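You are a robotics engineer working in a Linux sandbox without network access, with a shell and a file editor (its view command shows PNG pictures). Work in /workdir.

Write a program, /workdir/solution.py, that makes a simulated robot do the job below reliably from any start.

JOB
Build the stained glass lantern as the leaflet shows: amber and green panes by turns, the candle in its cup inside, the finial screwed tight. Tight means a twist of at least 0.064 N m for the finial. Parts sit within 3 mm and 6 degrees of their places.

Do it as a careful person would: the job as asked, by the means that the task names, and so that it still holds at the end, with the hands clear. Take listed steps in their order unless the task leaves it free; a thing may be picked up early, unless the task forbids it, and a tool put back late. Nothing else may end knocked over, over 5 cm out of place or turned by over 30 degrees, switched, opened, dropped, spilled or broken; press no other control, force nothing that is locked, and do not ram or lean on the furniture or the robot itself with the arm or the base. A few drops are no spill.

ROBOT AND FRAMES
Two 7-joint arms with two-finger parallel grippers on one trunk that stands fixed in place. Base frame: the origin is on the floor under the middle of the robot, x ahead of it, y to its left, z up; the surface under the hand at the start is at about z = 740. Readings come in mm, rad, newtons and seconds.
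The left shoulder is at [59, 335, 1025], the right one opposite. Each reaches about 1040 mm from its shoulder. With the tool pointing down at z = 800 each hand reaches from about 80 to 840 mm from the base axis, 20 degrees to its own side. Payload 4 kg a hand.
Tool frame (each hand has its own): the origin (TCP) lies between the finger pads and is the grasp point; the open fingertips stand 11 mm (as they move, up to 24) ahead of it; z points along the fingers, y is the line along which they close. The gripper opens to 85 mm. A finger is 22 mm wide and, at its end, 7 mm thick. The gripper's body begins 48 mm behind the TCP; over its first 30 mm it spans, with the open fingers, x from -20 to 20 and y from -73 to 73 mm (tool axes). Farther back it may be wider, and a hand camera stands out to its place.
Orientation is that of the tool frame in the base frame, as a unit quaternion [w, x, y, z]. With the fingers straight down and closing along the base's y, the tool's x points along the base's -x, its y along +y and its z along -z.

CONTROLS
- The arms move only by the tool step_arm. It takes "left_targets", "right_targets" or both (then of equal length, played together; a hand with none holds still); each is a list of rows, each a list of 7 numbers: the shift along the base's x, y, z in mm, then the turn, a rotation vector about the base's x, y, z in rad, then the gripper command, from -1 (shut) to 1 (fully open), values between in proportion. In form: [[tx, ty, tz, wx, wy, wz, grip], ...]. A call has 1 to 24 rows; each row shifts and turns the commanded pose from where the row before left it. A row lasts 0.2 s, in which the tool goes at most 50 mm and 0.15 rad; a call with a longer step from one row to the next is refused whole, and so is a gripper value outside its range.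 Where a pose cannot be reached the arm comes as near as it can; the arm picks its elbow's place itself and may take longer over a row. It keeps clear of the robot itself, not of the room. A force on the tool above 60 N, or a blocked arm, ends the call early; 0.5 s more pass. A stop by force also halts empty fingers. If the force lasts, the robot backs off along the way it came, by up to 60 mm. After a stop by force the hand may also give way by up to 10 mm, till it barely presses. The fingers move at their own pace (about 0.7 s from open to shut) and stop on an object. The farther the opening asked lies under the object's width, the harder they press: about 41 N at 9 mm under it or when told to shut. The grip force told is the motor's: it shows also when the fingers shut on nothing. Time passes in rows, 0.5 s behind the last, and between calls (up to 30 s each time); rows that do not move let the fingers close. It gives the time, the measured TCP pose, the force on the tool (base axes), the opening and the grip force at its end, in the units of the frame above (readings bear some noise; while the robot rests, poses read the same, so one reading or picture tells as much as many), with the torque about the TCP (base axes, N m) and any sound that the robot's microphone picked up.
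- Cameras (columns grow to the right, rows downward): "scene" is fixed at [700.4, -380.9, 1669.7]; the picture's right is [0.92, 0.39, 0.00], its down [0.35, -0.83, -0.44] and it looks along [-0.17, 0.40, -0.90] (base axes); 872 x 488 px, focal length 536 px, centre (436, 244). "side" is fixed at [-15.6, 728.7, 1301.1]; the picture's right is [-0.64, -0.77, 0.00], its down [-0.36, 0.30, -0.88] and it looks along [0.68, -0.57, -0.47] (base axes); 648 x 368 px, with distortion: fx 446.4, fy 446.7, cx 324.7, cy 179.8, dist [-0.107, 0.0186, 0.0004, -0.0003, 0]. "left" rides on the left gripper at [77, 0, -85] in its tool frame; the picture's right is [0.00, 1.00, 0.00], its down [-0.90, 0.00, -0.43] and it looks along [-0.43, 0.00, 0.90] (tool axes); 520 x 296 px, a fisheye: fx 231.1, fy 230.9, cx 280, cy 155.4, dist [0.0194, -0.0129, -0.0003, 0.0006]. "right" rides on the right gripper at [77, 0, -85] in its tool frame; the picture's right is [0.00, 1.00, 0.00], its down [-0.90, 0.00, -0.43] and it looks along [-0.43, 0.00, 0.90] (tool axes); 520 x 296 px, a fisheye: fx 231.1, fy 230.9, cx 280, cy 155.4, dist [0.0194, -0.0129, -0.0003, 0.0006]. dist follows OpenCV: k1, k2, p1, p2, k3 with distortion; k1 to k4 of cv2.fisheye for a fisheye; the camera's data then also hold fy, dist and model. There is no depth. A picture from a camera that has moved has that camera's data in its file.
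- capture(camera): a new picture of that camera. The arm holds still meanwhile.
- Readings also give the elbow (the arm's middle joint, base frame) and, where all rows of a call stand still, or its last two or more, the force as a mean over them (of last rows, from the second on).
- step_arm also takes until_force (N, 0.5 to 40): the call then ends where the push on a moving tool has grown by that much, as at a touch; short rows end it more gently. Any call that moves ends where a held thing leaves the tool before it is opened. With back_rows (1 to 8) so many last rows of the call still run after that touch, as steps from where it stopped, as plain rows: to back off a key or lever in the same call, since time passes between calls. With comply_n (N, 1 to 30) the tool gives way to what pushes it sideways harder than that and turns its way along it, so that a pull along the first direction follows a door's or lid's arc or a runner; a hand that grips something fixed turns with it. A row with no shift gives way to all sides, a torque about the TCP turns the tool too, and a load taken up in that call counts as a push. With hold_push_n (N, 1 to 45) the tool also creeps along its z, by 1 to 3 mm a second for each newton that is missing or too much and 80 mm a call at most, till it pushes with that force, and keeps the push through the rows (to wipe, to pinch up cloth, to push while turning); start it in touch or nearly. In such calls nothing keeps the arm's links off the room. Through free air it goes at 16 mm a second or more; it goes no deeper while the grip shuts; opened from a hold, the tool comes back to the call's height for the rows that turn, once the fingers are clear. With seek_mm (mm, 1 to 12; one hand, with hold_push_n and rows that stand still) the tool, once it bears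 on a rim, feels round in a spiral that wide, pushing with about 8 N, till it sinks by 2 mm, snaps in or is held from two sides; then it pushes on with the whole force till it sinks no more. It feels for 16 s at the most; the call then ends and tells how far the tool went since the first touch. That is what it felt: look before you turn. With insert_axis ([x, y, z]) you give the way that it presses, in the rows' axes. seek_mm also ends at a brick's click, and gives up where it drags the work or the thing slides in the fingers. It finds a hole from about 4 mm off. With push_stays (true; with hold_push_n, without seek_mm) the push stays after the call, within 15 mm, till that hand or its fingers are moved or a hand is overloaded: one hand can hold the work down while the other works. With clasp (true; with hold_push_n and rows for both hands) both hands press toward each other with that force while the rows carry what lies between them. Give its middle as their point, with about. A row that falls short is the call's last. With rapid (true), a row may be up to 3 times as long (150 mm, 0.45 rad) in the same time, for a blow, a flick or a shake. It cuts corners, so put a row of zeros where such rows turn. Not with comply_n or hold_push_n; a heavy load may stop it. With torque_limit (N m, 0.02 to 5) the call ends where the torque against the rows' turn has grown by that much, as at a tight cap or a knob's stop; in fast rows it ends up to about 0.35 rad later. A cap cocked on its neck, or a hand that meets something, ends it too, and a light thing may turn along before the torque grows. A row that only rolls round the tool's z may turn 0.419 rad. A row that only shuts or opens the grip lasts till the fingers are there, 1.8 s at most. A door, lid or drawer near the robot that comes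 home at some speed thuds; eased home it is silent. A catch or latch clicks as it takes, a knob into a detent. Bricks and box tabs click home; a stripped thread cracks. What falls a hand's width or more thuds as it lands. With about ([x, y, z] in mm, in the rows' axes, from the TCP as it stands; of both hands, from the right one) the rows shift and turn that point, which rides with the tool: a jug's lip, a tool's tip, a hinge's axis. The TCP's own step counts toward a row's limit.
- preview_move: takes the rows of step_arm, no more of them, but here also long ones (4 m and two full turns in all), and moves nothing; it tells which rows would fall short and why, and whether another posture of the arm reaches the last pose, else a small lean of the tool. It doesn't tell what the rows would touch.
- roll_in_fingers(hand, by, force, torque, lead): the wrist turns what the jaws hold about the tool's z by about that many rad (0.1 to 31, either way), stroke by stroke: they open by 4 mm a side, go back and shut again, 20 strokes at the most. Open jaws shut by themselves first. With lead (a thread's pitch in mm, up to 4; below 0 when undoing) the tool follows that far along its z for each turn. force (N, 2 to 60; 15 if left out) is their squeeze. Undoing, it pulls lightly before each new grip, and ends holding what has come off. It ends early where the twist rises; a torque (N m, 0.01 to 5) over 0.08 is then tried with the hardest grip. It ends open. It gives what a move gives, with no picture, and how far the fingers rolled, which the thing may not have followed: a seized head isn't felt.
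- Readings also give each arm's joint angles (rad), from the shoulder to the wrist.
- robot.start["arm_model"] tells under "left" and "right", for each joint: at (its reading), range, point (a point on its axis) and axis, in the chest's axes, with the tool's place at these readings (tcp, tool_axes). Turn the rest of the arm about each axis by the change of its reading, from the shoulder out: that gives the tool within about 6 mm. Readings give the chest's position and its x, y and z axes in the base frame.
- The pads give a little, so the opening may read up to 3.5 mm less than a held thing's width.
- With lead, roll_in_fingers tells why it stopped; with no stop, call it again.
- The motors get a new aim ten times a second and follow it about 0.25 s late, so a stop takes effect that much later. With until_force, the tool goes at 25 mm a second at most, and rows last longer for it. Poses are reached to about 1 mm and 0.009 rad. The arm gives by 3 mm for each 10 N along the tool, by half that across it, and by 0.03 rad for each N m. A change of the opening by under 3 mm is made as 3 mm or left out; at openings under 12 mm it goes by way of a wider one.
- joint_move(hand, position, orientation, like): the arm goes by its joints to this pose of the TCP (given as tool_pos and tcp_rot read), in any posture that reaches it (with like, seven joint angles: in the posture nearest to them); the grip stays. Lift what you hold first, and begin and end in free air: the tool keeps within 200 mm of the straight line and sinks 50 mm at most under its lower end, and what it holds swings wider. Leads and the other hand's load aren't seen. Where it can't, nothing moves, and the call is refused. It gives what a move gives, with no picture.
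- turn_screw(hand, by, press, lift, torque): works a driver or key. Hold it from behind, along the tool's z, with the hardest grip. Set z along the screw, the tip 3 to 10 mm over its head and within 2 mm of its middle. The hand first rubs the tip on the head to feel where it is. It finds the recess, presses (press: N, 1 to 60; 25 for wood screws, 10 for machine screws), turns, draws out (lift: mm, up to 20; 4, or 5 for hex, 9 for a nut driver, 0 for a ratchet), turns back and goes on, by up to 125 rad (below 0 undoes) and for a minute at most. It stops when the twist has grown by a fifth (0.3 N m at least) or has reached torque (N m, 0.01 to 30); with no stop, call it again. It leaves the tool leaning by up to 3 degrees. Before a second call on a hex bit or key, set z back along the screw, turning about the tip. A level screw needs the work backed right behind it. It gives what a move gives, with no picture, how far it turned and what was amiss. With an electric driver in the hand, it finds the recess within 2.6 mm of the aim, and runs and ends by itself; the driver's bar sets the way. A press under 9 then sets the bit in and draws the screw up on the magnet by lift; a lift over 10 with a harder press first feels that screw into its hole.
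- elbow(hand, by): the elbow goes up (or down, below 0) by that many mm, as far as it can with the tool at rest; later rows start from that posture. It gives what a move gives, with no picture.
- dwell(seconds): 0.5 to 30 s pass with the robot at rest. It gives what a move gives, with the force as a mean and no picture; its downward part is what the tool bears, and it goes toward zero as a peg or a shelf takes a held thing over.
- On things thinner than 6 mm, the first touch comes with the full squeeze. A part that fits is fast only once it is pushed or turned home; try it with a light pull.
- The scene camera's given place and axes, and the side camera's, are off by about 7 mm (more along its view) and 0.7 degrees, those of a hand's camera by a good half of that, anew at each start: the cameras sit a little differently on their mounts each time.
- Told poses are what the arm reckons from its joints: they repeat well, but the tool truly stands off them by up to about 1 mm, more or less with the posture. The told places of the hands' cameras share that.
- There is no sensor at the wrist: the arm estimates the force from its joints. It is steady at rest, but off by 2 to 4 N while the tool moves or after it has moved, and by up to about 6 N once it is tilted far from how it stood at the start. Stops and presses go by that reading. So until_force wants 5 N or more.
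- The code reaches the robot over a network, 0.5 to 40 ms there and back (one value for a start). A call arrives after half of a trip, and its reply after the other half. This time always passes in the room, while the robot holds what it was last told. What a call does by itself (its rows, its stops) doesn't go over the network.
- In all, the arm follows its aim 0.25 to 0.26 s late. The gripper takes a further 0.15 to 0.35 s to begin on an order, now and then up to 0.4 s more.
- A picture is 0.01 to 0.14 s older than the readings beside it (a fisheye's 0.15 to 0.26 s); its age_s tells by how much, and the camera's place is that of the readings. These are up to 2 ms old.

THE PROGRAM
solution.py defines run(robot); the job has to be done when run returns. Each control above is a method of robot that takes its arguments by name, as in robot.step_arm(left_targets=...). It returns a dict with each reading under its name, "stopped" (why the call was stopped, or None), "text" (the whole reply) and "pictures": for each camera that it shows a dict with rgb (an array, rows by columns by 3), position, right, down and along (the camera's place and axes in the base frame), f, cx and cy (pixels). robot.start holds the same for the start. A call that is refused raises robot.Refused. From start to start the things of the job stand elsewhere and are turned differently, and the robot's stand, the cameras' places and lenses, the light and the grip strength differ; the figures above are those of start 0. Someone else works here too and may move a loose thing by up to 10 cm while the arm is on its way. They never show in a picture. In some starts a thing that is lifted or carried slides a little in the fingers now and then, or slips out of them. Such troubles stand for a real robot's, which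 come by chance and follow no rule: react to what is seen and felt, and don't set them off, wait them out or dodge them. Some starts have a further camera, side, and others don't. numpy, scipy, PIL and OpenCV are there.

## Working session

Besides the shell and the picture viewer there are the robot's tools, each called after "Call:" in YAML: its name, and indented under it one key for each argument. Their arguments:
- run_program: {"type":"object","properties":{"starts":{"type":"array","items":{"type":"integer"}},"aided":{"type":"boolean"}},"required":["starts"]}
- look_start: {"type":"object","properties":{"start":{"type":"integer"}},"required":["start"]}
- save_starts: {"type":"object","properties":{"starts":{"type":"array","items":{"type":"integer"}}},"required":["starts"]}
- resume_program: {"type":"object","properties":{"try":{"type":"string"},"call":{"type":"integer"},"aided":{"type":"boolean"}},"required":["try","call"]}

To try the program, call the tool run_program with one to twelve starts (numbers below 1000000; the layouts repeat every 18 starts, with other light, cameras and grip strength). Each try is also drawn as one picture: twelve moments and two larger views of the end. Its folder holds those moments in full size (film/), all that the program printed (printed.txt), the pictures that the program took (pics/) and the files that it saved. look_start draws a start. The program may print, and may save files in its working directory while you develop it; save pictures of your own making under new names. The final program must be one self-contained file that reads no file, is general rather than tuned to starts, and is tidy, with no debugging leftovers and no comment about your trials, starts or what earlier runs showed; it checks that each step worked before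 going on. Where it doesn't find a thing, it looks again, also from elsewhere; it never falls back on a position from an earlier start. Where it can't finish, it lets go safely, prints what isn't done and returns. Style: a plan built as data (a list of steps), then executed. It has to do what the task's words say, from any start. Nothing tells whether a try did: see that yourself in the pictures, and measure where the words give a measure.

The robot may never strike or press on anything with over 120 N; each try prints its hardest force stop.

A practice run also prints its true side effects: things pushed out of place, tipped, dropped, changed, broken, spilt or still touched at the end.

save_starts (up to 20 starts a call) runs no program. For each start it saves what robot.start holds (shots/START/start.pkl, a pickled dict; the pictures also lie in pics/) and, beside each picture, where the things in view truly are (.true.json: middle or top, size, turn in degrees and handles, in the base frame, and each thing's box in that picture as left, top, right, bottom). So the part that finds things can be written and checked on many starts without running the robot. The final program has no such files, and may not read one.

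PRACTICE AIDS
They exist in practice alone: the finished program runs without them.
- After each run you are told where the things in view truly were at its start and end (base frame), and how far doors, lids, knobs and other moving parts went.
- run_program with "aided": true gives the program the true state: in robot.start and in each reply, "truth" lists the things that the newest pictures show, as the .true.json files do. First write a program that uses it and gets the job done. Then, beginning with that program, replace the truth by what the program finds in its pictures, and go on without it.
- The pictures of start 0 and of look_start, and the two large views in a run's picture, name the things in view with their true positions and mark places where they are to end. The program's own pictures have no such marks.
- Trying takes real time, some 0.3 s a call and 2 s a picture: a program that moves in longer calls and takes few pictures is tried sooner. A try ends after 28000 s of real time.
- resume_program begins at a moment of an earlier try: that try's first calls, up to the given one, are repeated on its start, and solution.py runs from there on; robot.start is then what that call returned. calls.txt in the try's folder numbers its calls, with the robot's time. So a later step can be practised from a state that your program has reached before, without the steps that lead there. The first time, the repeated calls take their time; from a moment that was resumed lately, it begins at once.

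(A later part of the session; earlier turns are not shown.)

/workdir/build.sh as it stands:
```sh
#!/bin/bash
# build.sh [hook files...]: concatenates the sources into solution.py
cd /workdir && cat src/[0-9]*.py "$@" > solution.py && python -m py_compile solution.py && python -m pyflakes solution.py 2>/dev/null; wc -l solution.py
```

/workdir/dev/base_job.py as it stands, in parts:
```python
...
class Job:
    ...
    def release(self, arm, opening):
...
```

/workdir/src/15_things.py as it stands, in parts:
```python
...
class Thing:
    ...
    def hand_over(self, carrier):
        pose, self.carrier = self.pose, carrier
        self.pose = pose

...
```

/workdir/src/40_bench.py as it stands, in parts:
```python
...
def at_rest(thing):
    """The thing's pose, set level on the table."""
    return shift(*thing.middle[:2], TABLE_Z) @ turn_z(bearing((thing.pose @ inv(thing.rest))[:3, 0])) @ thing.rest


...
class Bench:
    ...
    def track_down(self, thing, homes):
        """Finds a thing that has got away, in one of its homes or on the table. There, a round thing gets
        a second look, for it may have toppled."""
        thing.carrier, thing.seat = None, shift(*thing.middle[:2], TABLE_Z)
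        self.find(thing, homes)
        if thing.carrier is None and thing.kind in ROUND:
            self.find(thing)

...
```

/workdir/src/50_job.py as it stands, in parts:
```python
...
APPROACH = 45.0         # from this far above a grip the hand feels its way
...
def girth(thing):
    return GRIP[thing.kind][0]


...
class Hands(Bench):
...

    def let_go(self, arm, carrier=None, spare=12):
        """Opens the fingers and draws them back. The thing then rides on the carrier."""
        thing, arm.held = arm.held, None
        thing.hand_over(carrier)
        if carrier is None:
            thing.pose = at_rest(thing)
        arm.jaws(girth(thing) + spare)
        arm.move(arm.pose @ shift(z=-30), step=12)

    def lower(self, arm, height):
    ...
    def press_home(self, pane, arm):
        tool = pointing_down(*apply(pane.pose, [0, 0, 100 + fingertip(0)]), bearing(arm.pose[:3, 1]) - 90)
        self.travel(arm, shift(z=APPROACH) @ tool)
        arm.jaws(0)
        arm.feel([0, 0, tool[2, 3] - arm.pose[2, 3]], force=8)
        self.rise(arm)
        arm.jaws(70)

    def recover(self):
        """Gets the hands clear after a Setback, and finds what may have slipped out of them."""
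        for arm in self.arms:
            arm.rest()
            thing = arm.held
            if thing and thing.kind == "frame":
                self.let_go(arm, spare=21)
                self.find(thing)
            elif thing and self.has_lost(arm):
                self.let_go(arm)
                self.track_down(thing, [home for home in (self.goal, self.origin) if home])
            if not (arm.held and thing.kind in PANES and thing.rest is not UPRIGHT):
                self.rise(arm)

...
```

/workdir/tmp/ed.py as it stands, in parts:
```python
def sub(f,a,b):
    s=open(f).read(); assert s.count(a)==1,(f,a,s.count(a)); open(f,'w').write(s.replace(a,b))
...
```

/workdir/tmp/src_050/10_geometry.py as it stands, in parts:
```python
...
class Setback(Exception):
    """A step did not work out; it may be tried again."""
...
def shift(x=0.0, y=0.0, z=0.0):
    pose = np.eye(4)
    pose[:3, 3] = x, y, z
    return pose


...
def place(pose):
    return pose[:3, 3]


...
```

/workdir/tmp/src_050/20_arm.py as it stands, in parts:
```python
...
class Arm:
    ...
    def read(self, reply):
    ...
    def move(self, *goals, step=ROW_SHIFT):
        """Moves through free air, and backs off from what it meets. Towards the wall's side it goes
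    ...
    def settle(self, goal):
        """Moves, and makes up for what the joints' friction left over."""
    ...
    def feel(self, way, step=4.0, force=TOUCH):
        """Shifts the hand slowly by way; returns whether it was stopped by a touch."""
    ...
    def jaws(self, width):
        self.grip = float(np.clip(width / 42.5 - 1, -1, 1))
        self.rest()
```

```bash
cd /workdir && cat src/30_vision.py; cat tmp/ed.py; cat dev/hook.py | head -80
```

```text
# --------------------------------------------------------------------------------------- vision

WORKSPACE = np.array([[250.0, 860.0], [-550.0, 650.0]])     # where things are looked for: x and y
CELL = 4.0                                                  # of the grid that is searched
BLUR = 0.4                                                  # pixels by which a whole outline may look too wide
CONTRAST = np.array([[0.5, 0.5, 0.5], [1.5, -1.5, 0.0], [1.0, 1.0, -2.0]])      # tints count more than shadows
WHITISH = [MATERIALS.index("pale"), MATERIALS.index("wax")]
# The odds of an overexposed pixel: in general, and of a white one where the table is that bright too.
GLINT = [{"brass": 0.5, "pale": 0.5, "wood": 0.5}.get(name, 0) for name in MATERIALS]
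GLARE = [{"table": 0.65, "pale": 0.35}.get(name, 0) for name in MATERIALS]


def colour_odds(features):
    """For each pixel, how likely each material is, by heavy-tailed bell curves."""
    odds = []
    for mean, spread, (a, b, c) in PALETTE.values():
        whiten = inv(np.linalg.cholesky([[1, a, b], [a, 1, c], [b, c, 1]])) / spread
        distance = cv2.transform(cv2.transform(features, np.c_[whiten, -whiten @ mean]) ** 2, np.ones((1, 3)))
        odds.append(cv2.pow(4 + distance, -3.5) * np.float32(np.linalg.det(whiten)))
    return np.dstack(odds) / sum(odds)[..., None]


def sample(image, pixels):
    pixels = pixels.astype(np.float32)
    return cv2.remap(image, pixels[..., 0], pixels[..., 1], cv2.INTER_LINEAR)


class View:
    """A picture of a hand's fisheye camera."""

    def __init__(self, arm, picture):
        self.arm = arm
        self.told = shift(*picture["position"])
        axes = np.transpose([picture["right"], picture["down"], picture["along"]])
        self.told[:3, :3] = Rotation.from_matrix(axes).as_matrix()
        self.focal = np.array([picture["f"], picture["fy"]])
        self.centre = np.array([picture["cx"], picture["cy"]])
        self.bend = np.array([*picture["dist"][::-1], 1.0])
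        self.hand = Thing("hand", arm.pose, solids=hand_solids(arm.width))
        self.size = picture["rgb"].shape[1::-1]
        self.grid = np.stack(np.meshgrid(*(np.arange(1.5, length, 4) for length in self.size)), -1)
        self.read_colours(picture["rgb"].astype(np.float32))

    @property
    def pose(self):
        return self.told @ self.arm.mount

    def project(self, points):
        local = apply(inv(self.pose), points)
        off_axis = norm(local[..., :2], axis=-1, keepdims=True) + 1e-9
        angle = np.arctan2(off_axis, local[..., 2:])
        bent = angle * np.polyval(self.bend, np.minimum(angle, 1.3) ** 2)
        return self.centre + self.focal * local[..., :2] / off_axis * bent

    def rays(self, pixels):
        flat = (pixels - self.centre) / self.focal
        angle = bent = norm(flat, axis=-1, keepdims=True) + 1e-9
        for _ in range(4):
            angle = bent / np.polyval(self.bend, angle ** 2)
        return np.concatenate([flat / bent * np.sin(angle), np.cos(angle)], -1) @ self.pose[:3, :3].T

    def slant(self, point):
        """How far off the vertical the point is seen."""
        way = place(self.pose) - point
        return np.degrees(np.arccos(way[2] / norm(way)))

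    def inside(self, pixels, margin=3):
        return (((pixels > margin) & (pixels < np.subtract(self.size, 1 + margin))).all(-1)
                & (norm((pixels - self.centre) / self.focal, axis=-1) < 1.08))

    def scene(self, things):
        """The hand and the things; what the hand holds is put where it was for this picture."""
        return [self.hand, *(Thing(thing.kind, thing.seat, self.hand) if thing.carrier is self.arm else thing
                             for thing in things)]

    def free_of(self, things):
        """Which points of the picture's coarse grid show neither the hand nor one of the things."""
        distances = cast(place(self.pose), self.rays(self.grid).reshape(-1, 3), self.scene(things))[2]
        return self.inside(self.grid, 0) & ~ndimage.binary_dilation(np.isfinite(distances).reshape(self.grid.shape[:2]))

    def table_colour(self, rgb):
        """The table's tint, its mean brightness, and its brightness around each pixel."""
        rays, origin = self.rays(self.grid), place(self.pose)
        ground = origin[:2] + rays[..., :2] * (origin[2] - TABLE_Z) / np.maximum(-rays[..., 2:], 1e-3)
        table = self.free_of([]) & ((ground > WORKSPACE[:, 0] + 40) & (ground < WORKSPACE[:, 1] - 80)).all(-1)
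        small = cv2.resize(rgb, table.shape[::-1], interpolation=cv2.INTER_AREA) + 1
        bright, tint = small.mean(2), small / small.mean(2, keepdims=True)
        white = table & (small.max(2) > 250) & (small.min(2) > 215)
        table &= small.max(2) <= 250
        if table.sum() < 50:
            raise Setback(f"the {self.arm.side} camera does not see the table")
        table &= bright > 0.55 * np.percentile(bright[table], 80)
        self.arm.whites.append(np.median(tint[table], axis=0))
        off_white = np.abs(tint - np.median(self.arm.whites, axis=0)).max(2)
        table &= off_white < max(0.025, np.percentile(off_white[table], 10))
        level, weight = np.median(bright[table | white]), (table | white).astype(np.float32)
        total, weight = ndimage.gaussian_filter([weight * bright, weight], (0, 6, 6))
        return np.median(tint[table], axis=0), level, cv2.resize((total + 0.02 * level) / (weight + 0.02), self.size)

    def read_colours(self, rgb):
        """Balances the picture on the table's grey, and finds the odds of the materials at each pixel."""
        tint, level, light = self.table_colour(rgb)
        self.contrast = cv2.transform(rgb / tint / level, CONTRAST)
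        red, green, blue = cv2.split(cv2.GaussianBlur(rgb, (0, 0), 0.7) / tint / light[..., None] + 0.05)
        self.odds = colour_odds(np.log(np.dstack([(red + green + blue) / 3.15, red / green, blue / green])))
        light *= tint.max()
        overexposed = rgb.max(2) > np.clip(1.2 * light, 230, 250)
        self.glare = overexposed & (rgb.min(2) > 215) & (light > 215)
        self.odds[overexposed], self.odds[self.glare] = GLINT, GLARE


class Outline:
    """Points on those edges of a thing that a view should show, given the other things."""

    def __init__(self, thing, view, things):
        self.thing, self.view = thing, view
        pose = thing.pose
        eye = apply(inv(pose), place(view.pose))
        points, tangents, owners = [], [], []
        for solid in thing.solids:
            ahead = (solid.middle - eye) / norm(solid.middle - eye)
            across = np.cross(ahead, np.eye(3)[np.abs(ahead).argmin()])
            rays = solid.points - eye
            flat = rays @ np.transpose([across, np.cross(ahead, across)]) / np.maximum(rays @ ahead, 1)[:, None]
            corners = solid.points[cv2.convexHull(flat.astype(np.float32), returnPoints=False)[:, 0]]
            corners = np.vstack([corners, corners[:1]])
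            lengths = norm(np.diff(view.project(apply(pose, corners)), axis=0), axis=1) + 1e-6
            marks = np.r_[0, lengths.cumsum()]
            steps = np.arange(0, marks[-1], max(2.0, np.sqrt(marks[-1]) / 6))
            side = np.searchsorted(marks, steps, "right") - 1
            tangents.append(np.diff(corners, axis=0)[side] / lengths[side, None])
            points.append(corners[side] + tangents[-1] * (steps - marks[side])[:, None])
            owners += [solid] * len(steps)
        self.points, self.tangents = np.vstack(points), np.vstack(tangents)
        pixels, normals = self.pixels()
        rays = view.rays(np.vstack([pixels - 0.5 * normals, pixels + 2.0 * normals]))
        scene = dict.fromkeys([thing, *view.scene(other for other in things if other is not thing)])
        solids, materials, distances = (a.reshape(2, -1) for a in cast(place(view.pose), rays, scene))
        keep = (view.inside(pixels) & (solids[0] == np.array(owners)) & (materials[0] != materials[1])
                & (distances[1] > distances[0] - 8) & ~np.isin(solids[1], view.hand.solids))
        glare = sample(view.glare.astype(np.float32), np.stack([pixels - 2 * normals, pixels + 2 * normals])) > 0.5
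        keep &= ~(glare.all(0) & np.isin(materials[0], WHITISH))
        if thing is view.hand:
            keep &= np.isin(solids[0], thing.solids[:2])
        self.points, self.tangents, self.materials = self.points[keep], self.tangents[keep], materials[:, keep]

    def pixels(self):
        """Where the points lie in the picture, and the edge's outward normals there."""
        pixels, further = self.view.project(apply(self.thing.pose, [self.points, self.points + 0.1 * self.tangents]))
        along = (further - pixels) / (norm(further - pixels, axis=1, keepdims=True) + 1e-9)
        return pixels, along[:, ::-1] * [1, -1]

    def measure(self, reach):
        """Looks across the edge, about reach pixels far. Returns for each point how far out the edge
        is seen, how clear it is (0 to 1), how well it confirms the pose, and how the point's pixel
        moves out as the point shifts."""
        pixels, normals = self.pixels()
        steps = np.arange(-np.ceil(1.6 * reach) - 3, np.ceil(1.6 * reach) + 3.1, 0.5)
        lines = pixels[:, None] + steps[:, None] * normals[:, None]
        colour, odds = sample(self.view.contrast, lines), sample(self.view.odds, lines)
        own = odds[..., self.thing.materials].sum(2)
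        alien = odds[..., [TABLE, OTHER]].sum(2) + 1 - own
        stands_out = ((own[:, (steps < -0.7) & (steps > -3.2)].max(1) > 0.3)
                      & ((alien[:, steps > 2].mean(1) > 0.5) | (self.materials[1] != TABLE)))
        narrow, wide = colour[:, 6:-2] - colour[:, 2:-6], colour[:, 8:] - colour[:, :-8]
        slope = np.maximum((narrow * wide).sum(2) / (norm(wide, axis=2) + 1e-3), 0)
        rows = np.arange(len(pixels))
        inner = odds[rows, :, self.materials[0]] - odds[rows, :, self.materials[1]]
        shaded = (self.materials[1] == TABLE) & (self.materials[0] != OTHER)
        inner[shaded] = 0.5 * (inner - odds[..., TABLE] - 2 * odds[..., OTHER])[shaded]
        fitting = np.clip(0.25 + inner[:, :-8] - inner[:, 8:], 0.03, 1)
        steps = steps[4:-4]
        peaks = (slope[:, 1:-1] >= slope[:, :-2]) & (slope[:, 1:-1] > slope[:, 2:])
        score = (np.sqrt(slope) * fitting * np.exp(-0.5 * (steps / reach) ** 2))[:, 1:-1] * peaks
        best = score.argmax(1) + 1
        before, top, after = (slope[rows, best + k] for k in (-1, 0, 1))
        offset = steps[best] + 0.25 * np.clip((after - before) / (2 * top - before - after + 1e-6), -2, 2)
        clearness = np.clip(top / 0.12 - 0.15, 0, 1) * (score.max(1) > 0) * np.minimum(4 * fitting[rows, best], 1)
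        moved = self.view.project(apply(self.thing.pose, self.points) + 0.1 * np.eye(3)[:, None])
        confirms = ((clearness > 0.12) & stands_out) / (1 + (offset / 1.8) ** 4)
        return offset, clearness, confirms, ((moved - pixels) * normals).sum(2).T / 0.1


def outlines(thing, views, things):
    corners = apply(thing.pose, thing.corners)
    found = (Outline(thing, view, things) for view in views if view.inside(view.project(corners)).any())
    return [outline for outline in found if len(outline.points) > 3]


def twin_at(points, thing, things):
    """Whether another thing of the same kind is known to be at each of the points."""
    twins = [other for other in things if other.kind == thing.kind and other is not thing]
    return np.any([norm(points - twin.middle, axis=-1) < 15 for twin in twins], axis=0)


def quality(thing, views, things):
    """The share of the thing's outline that the views confirm. It is low where little of it is in view,
    and nil where another of its kind already accounts for what is seen."""
    confirms = [outline.measure(1.5)[2] for outline in outlines(thing, views, things)]
    if len(confirms) < min(len(views), 2) or twin_at(thing.middle, thing, things):
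        return 0.0
    return sum(part.sum() for part in confirms) / max(sum(map(len, confirms)), 40)


def pull(points, gradient, pivot):
    """How the points' pixels move out as a body shifts along and turns about the pivot's axes."""
    return np.hstack([gradient @ pivot[:3, :3], np.cross(points - place(pivot), gradient) @ pivot[:3, :3]])


def adjust(free, views, things, reaches=(5, 3, 1.5), mount_play=None):
    """Moves things till their outlines lie on the edges in the views, and with mount_play the cameras
    on their mounts too. free gives for each thing a pivot and its play: how far it is likely to
    shift along and to turn about the pivot's axes."""
    bodies = list(free) + (list(dict.fromkeys(view.arm for view in views)) if mount_play else [])
    plays = [free[body][1] if body in free else mount_play for body in bodies]
    spread = np.concatenate([[*play[:3], *np.radians(play[3:])] for play in plays]) + 1e-5
    slot = {body: slice(6 * k, 6 * k + 6) for k, body in enumerate(bodies)}
    total = np.zeros(len(spread))
    for reach in reaches:
        edges = [outline for thing in free for outline in
                 outlines(thing, [view for view in views if thing.kind != "hand" or thing is view.hand], things)]
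        for _ in range(3):
            matrix, vector = np.diag(spread ** -2.0), -total / spread ** 2
            for outline in edges:
                thing, view = outline.thing, outline.view
                offset, clearness, _, gradient = outline.measure(reach)
                points = apply(thing.pose, outline.points)
                rows = np.zeros((len(points), len(spread)))
                rows[:, slot[thing]] = pull(points, gradient, free[thing][0])
                if mount_play:
                    rows[:, slot[view.arm]] = -pull(points, gradient, view.pose)
                weight = clearness / (1 + (2 * offset / reach) ** 2) * min(1.0, 150 / len(points))
                weighted = rows.T * weight
                weighted -= np.outer(weighted.sum(1), weight) / (weight.sum() + BLUR ** -2)
                matrix += weighted @ rows
                vector += weighted @ offset
            step = np.linalg.solve(matrix, vector)
            total += step
            for body in bodies:
                if body in free:
                    pivot = free[body][0]
                    body.pose = pivot @ twist(step[slot[body]]) @ inv(pivot) @ body.pose
                else:
                    body.mount = body.mount @ twist(step[slot[body]])


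def on_table(thing):
    """The pivot and the play of a thing that stands or lies on something level."""
    return shift(*thing.middle), (10, 10, 0, 0, 0, 12)


def in_slot(thing):
    """The pivot and the play of a pane that stands in a rack."""
    askew = abs(thing.pose[2, 1]) > 0.15
    return thing.pose, (0.7, 3, 0.5, 3, 1.5, 1) if askew else (0.7, 2, 0, 0.3, 1.5, 1)


def in_seat(thing):
    """The pivot and the play of a part that has been fitted, but may not be fully down."""
    return thing.pose, (1, 1, 5, 0.5, 0.5, 1)


def anyhow(thing):
    """The pivot and the play of a thing that may be tilted or off the table."""
    return shift(*thing.middle), (6, 6, 6, 8, 8, 8)


def in_hand(thing):
    """The pivot and the play of a held thing, which slides downwards if at all."""
    tool = thing.carrier.pose
    pivot = shift(*apply(tool, [0, 0, 12])) @ turn_z(bearing(tool[:3, 1]) - 90)
    return pivot, (0.6, 0.5, 6, 0.5, 1.2 if thing.kind in PANES else 0.6, 2 if thing.kind == "roof" else 0.5)


def refine(thing, starts, play, views, things, least):
    """Adjusts the thing from each of the poses in starts and keeps the one that the views confirm best.
    Returns its quality if that reaches least; else 0, and the thing is left as it was."""
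    best, seat = 0.0, thing.seat
    for pose in starts:
        thing.pose = pose
        adjust({thing: play(thing)}, views, things, reaches=(5, 3, 2, 1.5))
        score = quality(thing, views, things)
        if score > max(least, best + 0.02):
            best, seat = score, thing.seat
    thing.seat = seat
    return best


def candidates(thing, poses, views, things, area):
    """The most likely places in the area for the thing in one of the poses, going by its colours."""
    riders = [other for other in things if other.rides_on(thing)]
    known = [other for other in things if other is not thing and other not in riders]
    materials = list({material for part in (thing, *riders) for material in part.materials} - {OTHER})
    xs, ys = (np.arange(low - 100, high + 100, CELL) for low, high in area)
    shares = [(view, view.odds[..., materials].sum(2), view.free_of(known).astype(np.float32)) for view in views]
    layers, found = {}, []
    for rest in poses:
        z = TABLE_Z + round(apply(rest, thing.solids[0].middle)[2])
        if z not in layers:
            points = np.stack(np.meshgrid(xs, ys, [z]), -1)[:, :, 0]
            total, weight = 0, 0.05
            for view, share, free in shares:
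                pixels = view.project(points)
                trust = sample(free, (pixels - 1.5) / 4)
                total, weight = total + trust * sample(share, pixels), weight + trust
            layers[z] = total / weight
        footprint = np.zeros((53, 53), np.uint8)
        hull = cv2.convexHull(np.int32(16 * (26 + apply(rest, thing.corners)[:, :2] / CELL)))
        cv2.fillConvexPoly(footprint, hull, 1, shift=4)
        distance = ndimage.distance_transform_edt(1 - footprint)
        ring = (distance > 1) & (distance < 4.5)
        score = cv2.filter2D(layers[z], -1, footprint / footprint.sum() - ring / ring.sum())[25:-25, 25:-25]
        for row, column in np.argwhere((score == ndimage.maximum_filter(score, 9)) & (score > 0.15)):
            found.append((score[row, column], shift(xs[column + 25], ys[row + 25], TABLE_Z) @ rest))
    chosen = []
    for _, pose in sorted(found, key=lambda entry: -entry[0]):
        alike = [other for other in chosen if other[2, :3] @ pose[2, :3] > 0.5]
        changes = [inv(other) @ pose for other in alike]
        if len(alike) < 5 and all(norm(place(c)) > 25 or norm(rotation_vector(c)) > 0.7 for c in changes):
            chosen.append(pose)
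    return chosen


def tumbled(thing, views, things, area, seed):
    """A pose in the area, at any tilt, in which the thing's body covers much of its colour and little else."""
    dice = np.random.default_rng(seed)
    body = thing.solids[thing.kind in PANES]
    points = dice.dirichlet([0.5 / len(body.points)] * len(body.points), 80) @ (body.points - body.middle)
    shares = []
    for view in views:
        others = view.scene(other for other in things if other is not thing)
        expected = cast(place(view.pose), view.rays(view.grid).reshape(-1, 3), others)[1]
        share = sample(cv2.blur(np.minimum(3 * view.odds[..., body.material], 1), (4, 4)), view.grid)
        share = cv2.morphologyEx(share, cv2.MORPH_CLOSE, np.ones((5, 5))) - 0.4
        taken = ndimage.binary_dilation(np.isin(expected, [*thing.materials, BRASS]).reshape(share.shape))
        shares.append(np.where(taken, np.minimum(share, 0), share))
    grid = box(*(np.arange(low, high, 8) for low, high in area), TABLE_Z + np.arange(2, 130, 8))
    score = sum(sample(share, (view.project(grid.reshape(-1, 16, 3)) - 1.5) / 4)
                for view, share in zip(views, shares))
    places = np.repeat(grid[np.argsort(1e6 * twin_at(grid, thing, things) - score.ravel())[:200]], 20, axis=0)
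    turns = Rotation.random(len(places), dice)
    for spread in (1.0, 1.0, 0.7, 0.5, 0.3, 0.2, 0.1, 0.05, 0.0):
        spun, score = np.einsum("nij,kj->nki", turns.as_matrix(), points), 0
        places[:, 2] = np.maximum(places[:, 2], TABLE_Z - spun[..., 2].min(1))
        for view, share in zip(views, shares):
            pixels = view.project(spun + places[:, None])
            centred = pixels - pixels.mean(1, keepdims=True)
            size = np.abs(np.linalg.det(centred.transpose(0, 2, 1) @ centred)) ** 0.5
            score += size * sample(share, (pixels - 1.5) / 4).mean(1)
        best = np.repeat(np.argsort(1e6 * twin_at(places, thing, things) - score)[:50], 30)
        turns = Rotation.from_rotvec(dice.normal(0, 0.3 * spread, (len(best), 3))) * turns[best]
        places = places[best] + dice.normal(0, 8 * spread, (len(best), 3))
    return twist([*places[0], *turns[0].as_rotvec()]) @ shift(*-body.middle)
def sub(f,a,b):
    s=open(f).read(); assert s.count(a)==1,(f,a,s.count(a)); open(f,'w').write(s.replace(a,b))
G,T,A,V,B,J=['src/'+n for n in('10_geometry.py','15_things.py','20_arm.py','30_vision.py','40_bench.py','50_job.py')]


# ---- dev logging (not part of the final program)
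import pickle, sys, time, traceback
LOG, TEXT, WORST = [], [], [0, 0, '']
def note(*a):
    TEXT.append(' '.join(str(x) for x in a))
def callers():
    f = sys._getframe(2); names = []
    while f:
        n = f.f_code.co_name
        if n not in ('attempt', 'carry_out', 'run', '_run', '<genexpr>', '<listcomp>', 'call', 'play', '<module>', 'main', 'wrapped'): names.append(n)
        if n == 'attempt': break
        f = f.f_back
    return '<'.join(names[:4])
class Spy:
    def __init__(s, robot): s.robot, s.start, s.Refused, s.t, s.truth, s.n = robot, robot.start, robot.Refused, 0, None, 0
    def __getattr__(s, name):
        def call(**kw):
            r = getattr(s.robot, name)(**kw); s.n += 1
            if isinstance(r, dict):
                s.t = r.get('time_s', s.t)
                if 'right_elbow' in r and r['right_elbow'][1] < WORST[0]: WORST[:] = r['right_elbow'][1], s.n, callers()
                if name == 'elbow': note('   elbow', kw['hand'], s.t, r[kw['hand'] + '_elbow'])
                if name == 'capture': s.truth, s.pic = r.get('truth'), r['pictures'][kw['camera']]
                extra = [l for l in r['text'].split('\n') if not l.startswith(('left_', 'right_', 'left joints', 'right joints', 'time_s', 'chest', 'stops so', 'hardest', 'stopped in row', 'taken', 'every row'))]
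                if extra and name not in ('elbow', 'capture'): note('   >>', name, s.t, callers(), str(extra)[:230])
            return r
        return call
NAMES = {'frame': 'lantern frame', 'cup': 'candle cup', 'candle': 'lantern candle', 'roof': 'lantern roof', 'finial': 'finial', 'rack': 'pane rack', 'amber': 'amber pane', 'green': 'green pane'}
def true_error(thing):
    c = [t for t in SPY.truth or [] if t['name'] == NAMES[thing.kind]]
    if not c: return ''
    mid = apply(thing.pose, [0, 0, c[0]['size'][2] / 2]); t = min(c, key=lambda t: norm(t['centre'] - mid))
    return 'err %s tilt %s/%.1f' % ((mid - t['centre']).round(1).tolist(), t['tilt'], np.degrees(np.arccos(np.clip(thing.pose[2, 2], -1, 1))))
_look, _refine, _attempt, _run, _quality, _lower = Bench.look, refine, attempt, run, quality, Job.lower
def look(self, arm):
    view = _look(self, arm)
    LOG.append(dict(tag=callers(), t=SPY.t, side=arm.side, tool=arm.pose, w=arm.width, pic=SPY.pic, truth=SPY.truth, mount=arm.mount,
                    held=arm.held and self.things.index(arm.held), belief=[(t.kind, t.pose) for t in self.things]))
    note(f'[{len(LOG) - 1}] t={SPY.t:.0f} call={SPY.n} {arm.side} {LOG[-1]["tag"]} w={arm.width}', place(arm.pose).round(1).tolist())
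    return view
Bench.look = look
def lower(self, arm, height):
    r = _lower(self, arm, height); note('   lower short %.1f' % r); return r
Job.lower = lower
SCORES = []
def quality(*a):
    q = _quality(*a); SCORES.append(round(float(q), 2)); return q
def refine(thing, starts, play, views, things, least):
    SCORES.clear(); before = thing.pose
    ok = _refine(thing, starts, play, views, things, least)
    note('   fit', thing.kind, play.__name__, 'OK' if ok else 'FAIL', SCORES, 'moved', (place(thing.pose) - place(before)).round(1).tolist(), true_error(thing))
    return ok
def attempt(job, action, *arguments):
    note('==', action.__name__, *arguments, 't', SPY.t)
    try: action(job, *arguments); return True
    except (Setback, job.robot.Refused) as e:
        print(f'[{len(LOG) - 1}]', action.__name__, *arguments, '|', e); note('SETBACK', e); return False
def run(robot):
    global SPY
    SPY = Spy(robot)
    try: _run(SPY)
    except Exception: print(traceback.format_exc()[-700:])
    finally:
        note('WORST elbow', WORST); pickle.dump(LOG, open('log.pkl', 'wb')); open('notes.txt', 'w').write('\n'.join(TEXT) + '\n')
```

```bash
cd /workdir && cp -r src tmp/src_053 && python - <<'E'
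exec(open('tmp/ed.py').read())
sub(J,'''    def let_go(self, arm, carrier=None, spare=12):
        """Opens the fingers and draws them back. The thing then rides on the carrier."""
        thing, arm.held = arm.held, None
        thing.hand_over(carrier)
        if carrier is None:
            thing.pose = at_rest(thing)
        arm.jaws(girth(thing) + spare)
        arm.move(arm.pose @ shift(z=-30), step=12)
''','''    def release(self, arm, carrier=None, spare=12):
        """Opens the fingers. The thing then rides on the carrier."""
        thing, arm.held = arm.held, None
        thing.hand_over(carrier)
        if carrier is None:
            thing.pose = at_rest(thing)
        arm.jaws(girth(thing) + spare)

    def let_go(self, arm, carrier=None, spare=12):
        self.release(arm, carrier, spare)
        arm.move(arm.pose @ shift(z=-30), step=12)
''')
sub(J,'''                self.let_go(arm)
                self.track_down(''','''                self.release(arm)
                self.track_down(''')
sub(J,'''        arm.jaws(0)
        arm.settle(shift(z=APPROACH) @ tool)
        if pressed:''','''        arm.jaws(0)
        if arm.feel(place(tool) + [0, 0, APPROACH] - place(arm.pose), step=8, force=15):
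            raise Setback(f"the fingers met something over the {thing.name}")
        arm.settle(shift(z=APPROACH) @ tool)
        if pressed:''')
E
cat dev/lay.py dev/short.py dev/drop.py dev/near.py; ./build.sh dev/hook.py
```

```text
# ---- dev: lay each pane flat, gently
_insert = Hands.insert
def insert(job, arm, base, seats, deepest=0.0):
    thing = arm.held
    if thing.kind in PANES and base.kind == 'frame' and not hasattr(thing, 'gone'):
        thing.gone = 1
        job.make_way(arm)
        spot = job.spots(thing, [arm])[0]
        yaw = bearing(thing.pose[:3, 0])
        pose = shift(*spot + [0, 0, 2]) @ turn_z(yaw) @ shift(-45) @ turn_y(20)
        tool = pose @ inv(thing.seat)
        job.travel(arm, pose @ turn_y(-20) @ inv(thing.seat))
        job.look_at_load(arm)
        tool = pose @ inv(thing.seat)
        arm.move(shift(z=20) @ tool)
        job.lower(arm, tool[2, 3] - 2)
        arm.jaws(75); arm.move(arm.pose @ shift(z=-40)); arm.jaws(44)
        job.origin = job.goal = None
        raise Setback('LAID')
    return _insert(job, arm, base, seats, deepest)
Hands.insert = insert
PLAN = [p for p in PLAN if p[1] not in (Job.fit_roof, Job.screw_finial)]

PLAN = PLAN[:3] + PLAN[-1:]

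# ---- dev: drop experiment
import random
_insert, _take = Hands.insert, Hands.take
MODES = []
def let_fall(job, arm, rows, k):
    rows = rows[:k + 3]
    for r in rows[k:]: r[6] = 62 / 42.5 - 1
    arm.grip = rows[-1][6]
    arm.play(rows); arm.jaws(44)
    raise Setback('DROP ' + MODES[-1])
def still(arm): return [[0, 0, 3, 0, 0, 0, arm.grip] for _ in range(3)]
def take(job, thing, arms, leans=(0,)):
    if thing.kind in PANES and any(p.carrier is None for p in job.all(*PANES)): thing.gone = 1
    if thing.kind in PANES and not hasattr(thing, 'gone'):
        MODES.append(random.choice(CHOICES))
        if MODES[-1] in ('rise', 'edge', 'askew'):
            thing.gone = 1
            arm = job.grasp(thing, arms, grips(thing, leans))
            arm.move(shift(z=random.uniform(25, 135 if MODES[-1] == 'rise' else 60)) @ arm.pose, step=20)
            side = random.choice((1, -1)) * {'rise': 0, 'edge': random.uniform(25, 50), 'askew': random.uniform(5, 15)}[MODES[-1]]
            arm.move(arm.pose @ shift(y=side), step=20)
            let_fall(job, arm, still(arm), 0)
    return _take(job, thing, arms, leans)
def insert(job, arm, base, seats, deepest=0.0):
    thing = arm.held
    if thing.kind in PANES and base.kind == 'frame' and MODES and not hasattr(thing, 'gone'):
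        thing.gone = 1
        job.make_way(arm)
        to = job.over(arm, base.pose @ seats[0][1] @ inv(thing.seat))
        to = shift(*place(to) - place(arm.pose)) @ arm.pose
        job.goal = base, seats[0][1]
        if MODES[-1] == 'near':
            away = place(arm.pose) - base.middle; away[2] = 0
            spot = base.middle + away / norm(away) * random.uniform(105, 150)
            arm.move(shift(*(spot - place(arm.pose))[:2]) @ arm.pose)
            let_fall(job, arm, still(arm), 0)
        rows = arm.rows([arm.within_reach(to)])
        let_fall(job, arm, rows, random.randrange(0, max(len(rows) - 1, 1)))
    return _insert(job, arm, base, seats, deepest)
Hands.insert, Hands.take = insert, take
PLAN = [p for p in PLAN if p[1] not in (Job.fit_roof, Job.screw_finial)]
CHOICES = ['rise', 'edge', 'edge', 'askew', 'near', 'transit']

# ---- dev: a small part close to the lantern
import random
MODE = {}
def lay(job, kind):
    thing, frame = job.the(kind), job.the('frame')
    if kind == 'finial' and MODE['up']: job.stand_up(thing)
    arm = job.holder() or job.take(thing, job.by_distance(thing.middle)[:1], leans=(0, -15, 15))
    others = [t for t in job.things if t is not thing and t is not frame and not t.rides_on(frame)]
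    opts = []
    for a in range(0, 360, 10):
        u = apply(turn_z(a), [1, 0, 0]); spot = place(frame.pose) + 165 * u
        r = min(gap(np.array([place(frame.pose) + 65 * u]), others)[0] - 83, gap(np.array([spot]), others)[0] - 40)
        if spot[0] > 360 and arm.leeway(spot) > 0 and max(b.distance(place(frame.pose) + 55 * u) for b in job.arms) < 640:
            opts.append((-min(r, 15) + random.random(), a, spot))
    opts.sort(key=lambda o: o[0])
    job.carry_to(arm, (shift(*s) @ turn_z(a + MODE['yaw'] + f) @ thing.rest for _, a, s in opts for f in (0, 180, 90, 270)[:4 if thing.rest is UPRIGHT else 2]))
def push(job, kind):
    thing, frame = job.the(kind), job.the('frame')
    job.rise(job.left); job.rise(job.right)
    ahead = (thing.middle - frame.middle) * [1, 1, 0]; ahead /= norm(ahead)
    ways = [(place(g) @ (ahead @ frame.pose[:3, :3]) / 3, g) for _, g in grips(frame)]
    arm = job.grasp(frame, job.by_distance(frame.middle), ways)
    k = next(k for k in range(200) if gap(apply(thing.pose, thing.corners) * [1, 1, 0] + [0, 0, TABLE_Z] - k * ahead, [frame]).min() < MODE['gap'])
    arm.feel(k * ahead, step=5, force=15)
    job.let_go(arm, spare=21); job.rise(arm); job.refit(frame, [job.look(arm)])
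    print('SET', kind, MODE, 'distance', norm((thing.middle - frame.middle)[:2]).round())
def choose(job):
    MODE.update(up=random.random() < 0.15, yaw=random.choice((0, 30, 135)), gap=random.choice((4, 10)))
def pick_only(job):
    job.pick(job.the('finial'), 650)
    arm = job.holder(); roof = job.the('roof')
    job.insert(arm, roof, [(0, shift(z=SCREWED_HOME + THREAD) @ turn_z(yaw)) for yaw in range(0, 360, 30)])
    job.confirm(job.the('finial'))
PLAN = PLAN[:4] + [('c', choose, ()), ('lay', lay, ('finial',)), ('push', push, ('finial',)), PLAN[-3], ('pick', pick_only, ()), PLAN[-1]]
1785 solution.py
```

```bash
cd /workdir && ./build.sh dev/hook.py dev/drop.py
```

```text
1828 solution.py
```

Call:
run_program:
  starts: [3058,3059,3060]
  aided: true

```text
start 3058: the program ran to its end; ended at 1191 s after 813 calls; force stops 0; side effects: none; picture: runs/054_start3058/film.png
truly, at the start (base frame, mm): lantern frame middle [619.0, 67.0, 797.0], turned 28.0 degrees; candle cup middle [351.0, 71.0, 752.0], turned -124.0 degrees; lantern candle middle [434.0, -29.0, 761.0], turned -161.0 degrees; amber pane middle [458.0, 237.0, 798.0], turned -54.0 degrees; amber pane middle [497.0, 265.0, 798.0], turned -54.0 degrees; amber pane middle [537.0, 293.0, 798.0], turned -54.0 degrees; green pane middle [612.0, -115.0, 798.0], turned -85.0 degrees; green pane middle [660.0, -112.0, 798.0], turned -85.0 degrees; green pane middle [708.0, -108.0, 798.0], turned -85.0 degrees; lantern roof middle [441.0, 500.0, 778.0], turned 30.0 degrees; finial middle [525.0, -265.0, 752.0], turned -163.0 degrees; pane rack middle [496.0, 264.0, 754.0], turned -54.0 degrees; pane rack middle [658.0, -112.0, 754.0], turned -85.0 degrees; lantern leaflet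 middle [885.0, 184.0, 873.0], turned -89.0 degrees
truly, at the end (base frame, mm): lantern frame middle [553.0, 14.0, 797.0], turned 3.0 degrees; candle cup middle [553.0, 14.0, 786.0], turned -15.0 degrees; lantern candle middle [552.0, 14.0, 799.0], turned -70.0 degrees; amber pane middle [599.0, 44.0, 804.0], turned -57.0 degrees; amber pane middle [503.0, 40.0, 804.0], turned 63.0 degrees; amber pane middle [555.0, -42.0, 804.0], turned -177.0 degrees; green pane middle [562.0, -108.0, 758.0], turned -87.0 degrees; green pane middle [551.0, 70.0, 804.0], turned -177.0 degrees; green pane middle [506.0, -16.0, 804.0], turned -57.0 degrees; lantern roof middle [441.0, 500.0, 778.0], turned 30.0 degrees; finial middle [525.0, -265.0, 752.0], turned -163.0 degrees; pane rack middle [496.0, 264.0, 754.0], turned -55.0 degrees; pane rack middle [663.0, -107.0, 754.0], turned -87.0 degrees
[30] fit_pane amber 0 | DROP rise
[37] fit_pane amber 2 | DROP rise
[44] fit_pane amber 4 | DROP edge
[48] fit_pane amber 4 | no hand can get at the amber pane
[59] fit_pane green 1 | DROP near
[69] fit_pane green 3 | something slipped out of the right hand
[74] fit_pane green 5 | no hand can get at the green pane
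[80] fit_pane green 5 | the fingers missed the green pane
[85] fit_pane green 5 | no hand can get at the green pane
[99] fit_pane green 5 | no hand can get at the green pane
[104] fit_pane green 5 | no hand can get at the green pane
[109] fit_pane green 5 | no hand can get at the green pane
[113] fit_pane green 5 | no hand can get at the green pane
[121] fit_pane green 5 | no hand can get at the green pane
[125] fit_pane green 5 | no hand can get at the green pane
[129] fit_pane green 5 | no hand can get at the green pane
[133] fit_pane green 5 | no hand can get at the green pane
[141] fit_pane green 5 | no hand can get at the green pane
Not done: slide green pane 3 into the frame; take the hands away

start 3059: the program ran to its end; ended at 965 s after 591 calls; force stops 0; side effects: none; picture: runs/054_start3059/film.png
truly, at the start (base frame, mm): lantern frame middle [644.0, 65.0, 797.0], turned -162.0 degrees; candle cup middle [434.0, 60.0, 752.0], turned 60.0 degrees; lantern candle middle [493.0, -232.0, 761.0], turned -27.0 degrees; amber pane middle [541.0, 266.0, 798.0], turned -110.0 degrees; amber pane middle [586.0, 250.0, 798.0], turned -110.0 degrees; amber pane middle [631.0, 233.0, 798.0], turned -110.0 degrees; green pane middle [557.0, -138.0, 798.0], turned -74.0 degrees; green pane middle [603.0, -124.0, 798.0], turned -74.0 degrees; green pane middle [649.0, -111.0, 798.0], turned -74.0 degrees; lantern roof middle [538.0, 446.0, 778.0], turned -61.0 degrees; finial middle [563.0, -240.0, 752.0], turned -49.0 degrees; pane rack middle [601.0, -125.0, 754.0], turned -74.0 degrees; pane rack middle [584.0, 250.0, 754.0], turned -110.0 degrees
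truly, at the end (base frame, mm): lantern frame middle [552.0, 12.0, 797.0], turned -174.0 degrees; candle cup middle [551.0, 12.0, 786.0], turned 151.0 degrees; lantern candle middle [550.0, 12.0, 799.0], turned -124.0 degrees; amber pane middle [597.0, 46.0, 804.0], turned -54.0 degrees; amber pane middle [315.0, -22.0, 768.0], turned 20.0 degrees; amber pane middle [635.0, 84.0, 747.0], turned 60.0 degrees; green pane middle [557.0, -138.0, 798.0], turned -74.0 degrees; green pane middle [603.0, -124.0, 798.0], turned -74.0 degrees; green pane middle [649.0, -111.0, 798.0], turned -74.0 degrees; lantern roof middle [538.0, 446.0, 778.0], turned -61.0 degrees; finial middle [563.0, -240.0, 752.0], turned -49.0 degrees; pane rack middle [601.0, -125.0, 754.0], turned -74.0 degrees; pane rack middle [584.0, 250.0, 754.0], turned -110.0 degrees
[27] fit_pane amber 0 | DROP rise
[34] fit_pane amber 2 | DROP near
[38] fit_pane amber 2 | the amber pane was not seen where it was expected
[39] fit_pane amber 2 | the fingers missed the amber pane
[41] fit_pane amber 2 | DROP edge
[60] fit_pane amber 2 | the amber pane is not found
[71] fit_pane amber 2 | the amber pane was not seen where it was expected
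[83] fit_pane amber 2 | the fingers met something at the amber pane
[86] fit_pane amber 2 | the amber pane was not seen where it was expected
[87] fit_pane amber 2 | the fingers missed the amber pane
[88] fit_pane amber 2 | the fingers missed the amber pane
[93] fit_pane amber 2 | the amber pane was not seen where it was expected
[104] fit_pane amber 2 | something slipped out of the right hand
Not done: slide amber pane 2 into the frame; slide amber pane 3 into the frame; slide green pane 1 into the frame; slide green pane 2 into the frame; slide green pane 3 into the frame; take the hands away

start 3060: the program ran to its end; ended at 773 s after 626 calls; force stops 0; side effects: none; picture: runs/054_start3060/film.png
truly, at the start (base frame, mm): lantern frame middle [646.0, 88.0, 797.0], turned 85.0 degrees; candle cup middle [494.0, 74.0, 752.0], turned -109.0 degrees; lantern candle middle [682.0, -71.0, 761.0], turned -141.0 degrees; amber pane middle [589.0, 280.0, 798.0], turned -105.0 degrees; amber pane middle [636.0, 267.0, 798.0], turned -105.0 degrees; amber pane middle [682.0, 255.0, 798.0], turned -105.0 degrees; green pane middle [563.0, -201.0, 798.0], turned -117.0 degrees; green pane middle [606.0, -224.0, 798.0], turned -117.0 degrees; green pane middle [648.0, -246.0, 798.0], turned -117.0 degrees; lantern roof middle [519.0, 448.0, 778.0], turned 81.0 degrees; finial middle [725.0, -253.0, 752.0], turned 68.0 degrees; pane rack middle [634.0, 268.0, 754.0], turned -105.0 degrees; pane rack middle [604.0, -223.0, 754.0], turned -117.0 degrees
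truly, at the end (base frame, mm): lantern frame middle [559.0, -4.0, 797.0], turned 60.0 degrees; candle cup middle [559.0, -3.0, 786.0], turned -18.0 degrees; lantern candle middle [558.0, -3.0, 799.0], turned -96.0 degrees; amber pane middle [558.0, -60.0, 804.0], turned 0.0 degrees; amber pane middle [608.0, 24.0, 804.0], turned 120.0 degrees; amber pane middle [510.0, 24.0, 804.0], turned -120.0 degrees; green pane middle [608.0, -32.0, 804.0], turned -120.0 degrees; green pane middle [559.0, 52.0, 804.0], turned 0.0 degrees; green pane middle [511.0, -32.0, 804.0], turned -60.0 degrees; lantern roof middle [519.0, 448.0, 778.0], turned 81.0 degrees; finial middle [725.0, -253.0, 752.0], turned 68.0 degrees; pane rack middle [604.0, -223.0, 754.0], turned -117.0 degrees; pane rack middle [634.0, 268.0, 754.0], turned -105.0 degrees
[25] fit_round candle 37.0 | something slipped out of the right hand
[46] fit_pane amber 0 | DROP edge
[67] fit_pane green 1 | DROP edge
[82] fit_pane green 5 | something slipped out of the right hand
[89] fit_pane green 5 | something slipped out of the right hand
[96] fit_pane green 5 | something slipped out of the left hand
The lantern is built.
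```

```bash
cd /workdir && cat tmp/show.py && grep -n "^==\|SETBACK\|^\[" runs/054_start3058/notes.txt | sed -n '/green 5/,$p' | cut -c1-150 | head -60
```

```text
import sys; sys.path.insert(0,'dev')
from replay import *
R=Run(sys.argv[1]); ids=[int(a) for a in sys.argv[2].split(',')]
ims=[]
for i in ids:
    e=R.L[i]; v=R.view(e); im=(255*(v.raw/255.)**.8).astype(np.uint8); im=cv2.resize(im,None,fx=1.5,fy=1.5,interpolation=cv2.INTER_CUBIC)
    cv2.putText(im,str(i),(5,20),0,.7,(255,255,0),2); ims.append(im)
if len(ims)%2: ims.append(ims[0]*0)
cv2.imwrite('tmp/show.png',np.vstack([np.hstack(ims[k:k+2]) for k in range(0,len(ims),2)])[...,::-1])
220:== fit_pane green 5 t 529.3
221:SETBACK no hand can get at the green pane
222:== recover t 529.3
223:== fit_pane green 5 t 531.3
225:[75] t=562 call=456 right views_of<find<draw_out<bring_out w=84.7 [427.3, -163.6, 904.4]
226:[76] t=564 call=459 right look_from<look_at<views_of<find w=84.7 [477.5, -231.2, 1000.2]
227:[77] t=568 call=462 right look_from<look_at<views_of<find w=84.7 [540.4, -109.7, 999.4]
228:[78] t=572 call=465 right look_from<look_at<views_of<find w=84.7 [407.8, -80.1, 1000.4]
231:[79] t=582 call=470 right grasp<pass_on<pick<fit_pane w=72.0 [578.5, -112.1, 907.5]
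233:[80] t=584 call=473 right grasp<pass_on<pick<fit_pane w=72.0 [579.1, -114.8, 831.5]
235:SETBACK the fingers missed the green pane
236:== recover t 590.8
237:== fit_pane green 5 t 593.4
239:[81] t=618 call=493 right views_of<find<draw_out<bring_out w=85.1 [458.5, -175.4, 904.0]
240:[82] t=622 call=497 right look_from<look_at<views_of<find w=85.1 [523.2, -239.4, 1000.5]
241:[83] t=626 call=500 right look_from<look_at<views_of<find w=85.1 [560.5, -106.2, 1000.4]
242:[84] t=630 call=503 right look_from<look_at<views_of<find w=85.1 [421.4, -106.2, 1000.6]
245:[85] t=641 call=510 right look_from<look_at<find<draw_out w=85.1 [428.8, -253.5, 910.3]
248:SETBACK no hand can get at the green pane
249:== recover t 641.3
250:== put_down t 646.6
251:== fit_pane green 5 t 646.6
252:[86] t=647 call=514 right views_of<find<bring_out<pick w=85.1 [428.8, -253.5, 910.3]
253:[87] t=650 call=518 right look_from<look_at<views_of<find w=85.1 [557.5, -194.0, 999.9]
254:[88] t=654 call=521 right look_from<look_at<views_of<find w=85.1 [633.2, -101.3, 1000.2]
255:[89] t=658 call=524 right look_from<look_at<views_of<find w=85.1 [531.3, -28.4, 1000.2]
259:[90] t=691 call=538 right views_of<find<draw_out<bring_out w=85.1 [454.4, -170.3, 904.2]
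260:[91] t=693 call=541 right look_from<look_at<views_of<find w=85.1 [476.2, -239.3, 1000.7]
261:[92] t=697 call=544 right look_from<look_at<views_of<find w=85.1 [573.4, -141.1, 1000.1]
262:[93] t=701 call=547 right look_from<look_at<views_of<find w=85.1 [453.0, -74.1, 1000.0]
265:[94] t=711 call=551 right look_from<look_at<find<draw_out w=85.1 [378.2, -128.7, 910.1]
268:[95] t=719 call=554 right look_from<look_at<find<draw_out w=85.1 [460.7, 34.2, 910.0]
271:[96] t=727 call=558 right look_from<look_at<find<draw_out w=85.1 [513.4, -329.9, 909.9]
274:[97] t=735 call=562 right look_from<look_at<find<draw_out w=85.1 [437.6, -298.7, 910.0]
277:[98] t=744 call=565 right look_from<look_at<find<draw_out w=85.1 [335.0, -39.3, 909.9]
280:[99] t=754 call=568 right look_from<find<draw_out<bring_out w=85.1 [560.2, -99.3, 1040.0]
283:SETBACK no hand can get at the green pane
284:== recover t 754.1
285:== fit_pane green 5 t 764.3
287:[100] t=793 call=582 right views_of<find<draw_out<bring_out w=85.1 [455.3, -168.8, 903.8]
288:[101] t=795 call=585 right look_from<look_at<views_of<find w=85.1 [499.6, -238.3, 1000.1]
289:[102] t=799 call=588 right look_from<look_at<views_of<find w=85.1 [568.7, -119.4, 999.9]
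290:[103] t=803 call=591 right look_from<look_at<views_of<find w=85.1 [434.0, -84.5, 1000.2]
293:[104] t=814 call=598 right look_from<look_at<find<draw_out w=85.1 [409.3, -186.5, 910.2]
296:SETBACK no hand can get at the green pane
297:== recover t 814.3
298:== fit_pane green 5 t 819.9
300:[105] t=845 call=614 right views_of<find<draw_out<bring_out w=85.1 [454.3, -169.6, 904.1]
301:[106] t=848 call=617 right look_from<look_at<views_of<find w=85.1 [520.8, -231.7, 1000.3]
302:[107] t=852 call=620 right look_from<look_at<views_of<find w=85.1 [556.6, -99.0, 1000.2]
303:[108] t=856 call=623 right look_from<look_at<views_of<find w=85.1 [417.4, -100.4, 1000.4]
306:[109] t=868 call=630 right look_from<look_at<find<draw_out w=85.1 [430.0, -247.9, 910.2]
309:SETBACK no hand can get at the green pane
310:== recover t 867.6
311:== put_down t 873.5
312:== fit_pane green 5 t 873.5
314:[110] t=899 call=645 right views_of<find<draw_out<bring_out w=85.1 [454.7, -168.9, 904.1]
315:[111] t=901 call=648 right look_from<look_at<views_of<find w=85.1 [477.6, -238.8, 1000.1]
316:[112] t=906 call=651 right look_from<look_at<views_of<find w=85.1 [574.6, -141.4, 1000.1]
317:[113] t=910 call=654 right look_from<look_at<views_of<find w=85.1 [454.0, -72.5, 1000.6]
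```

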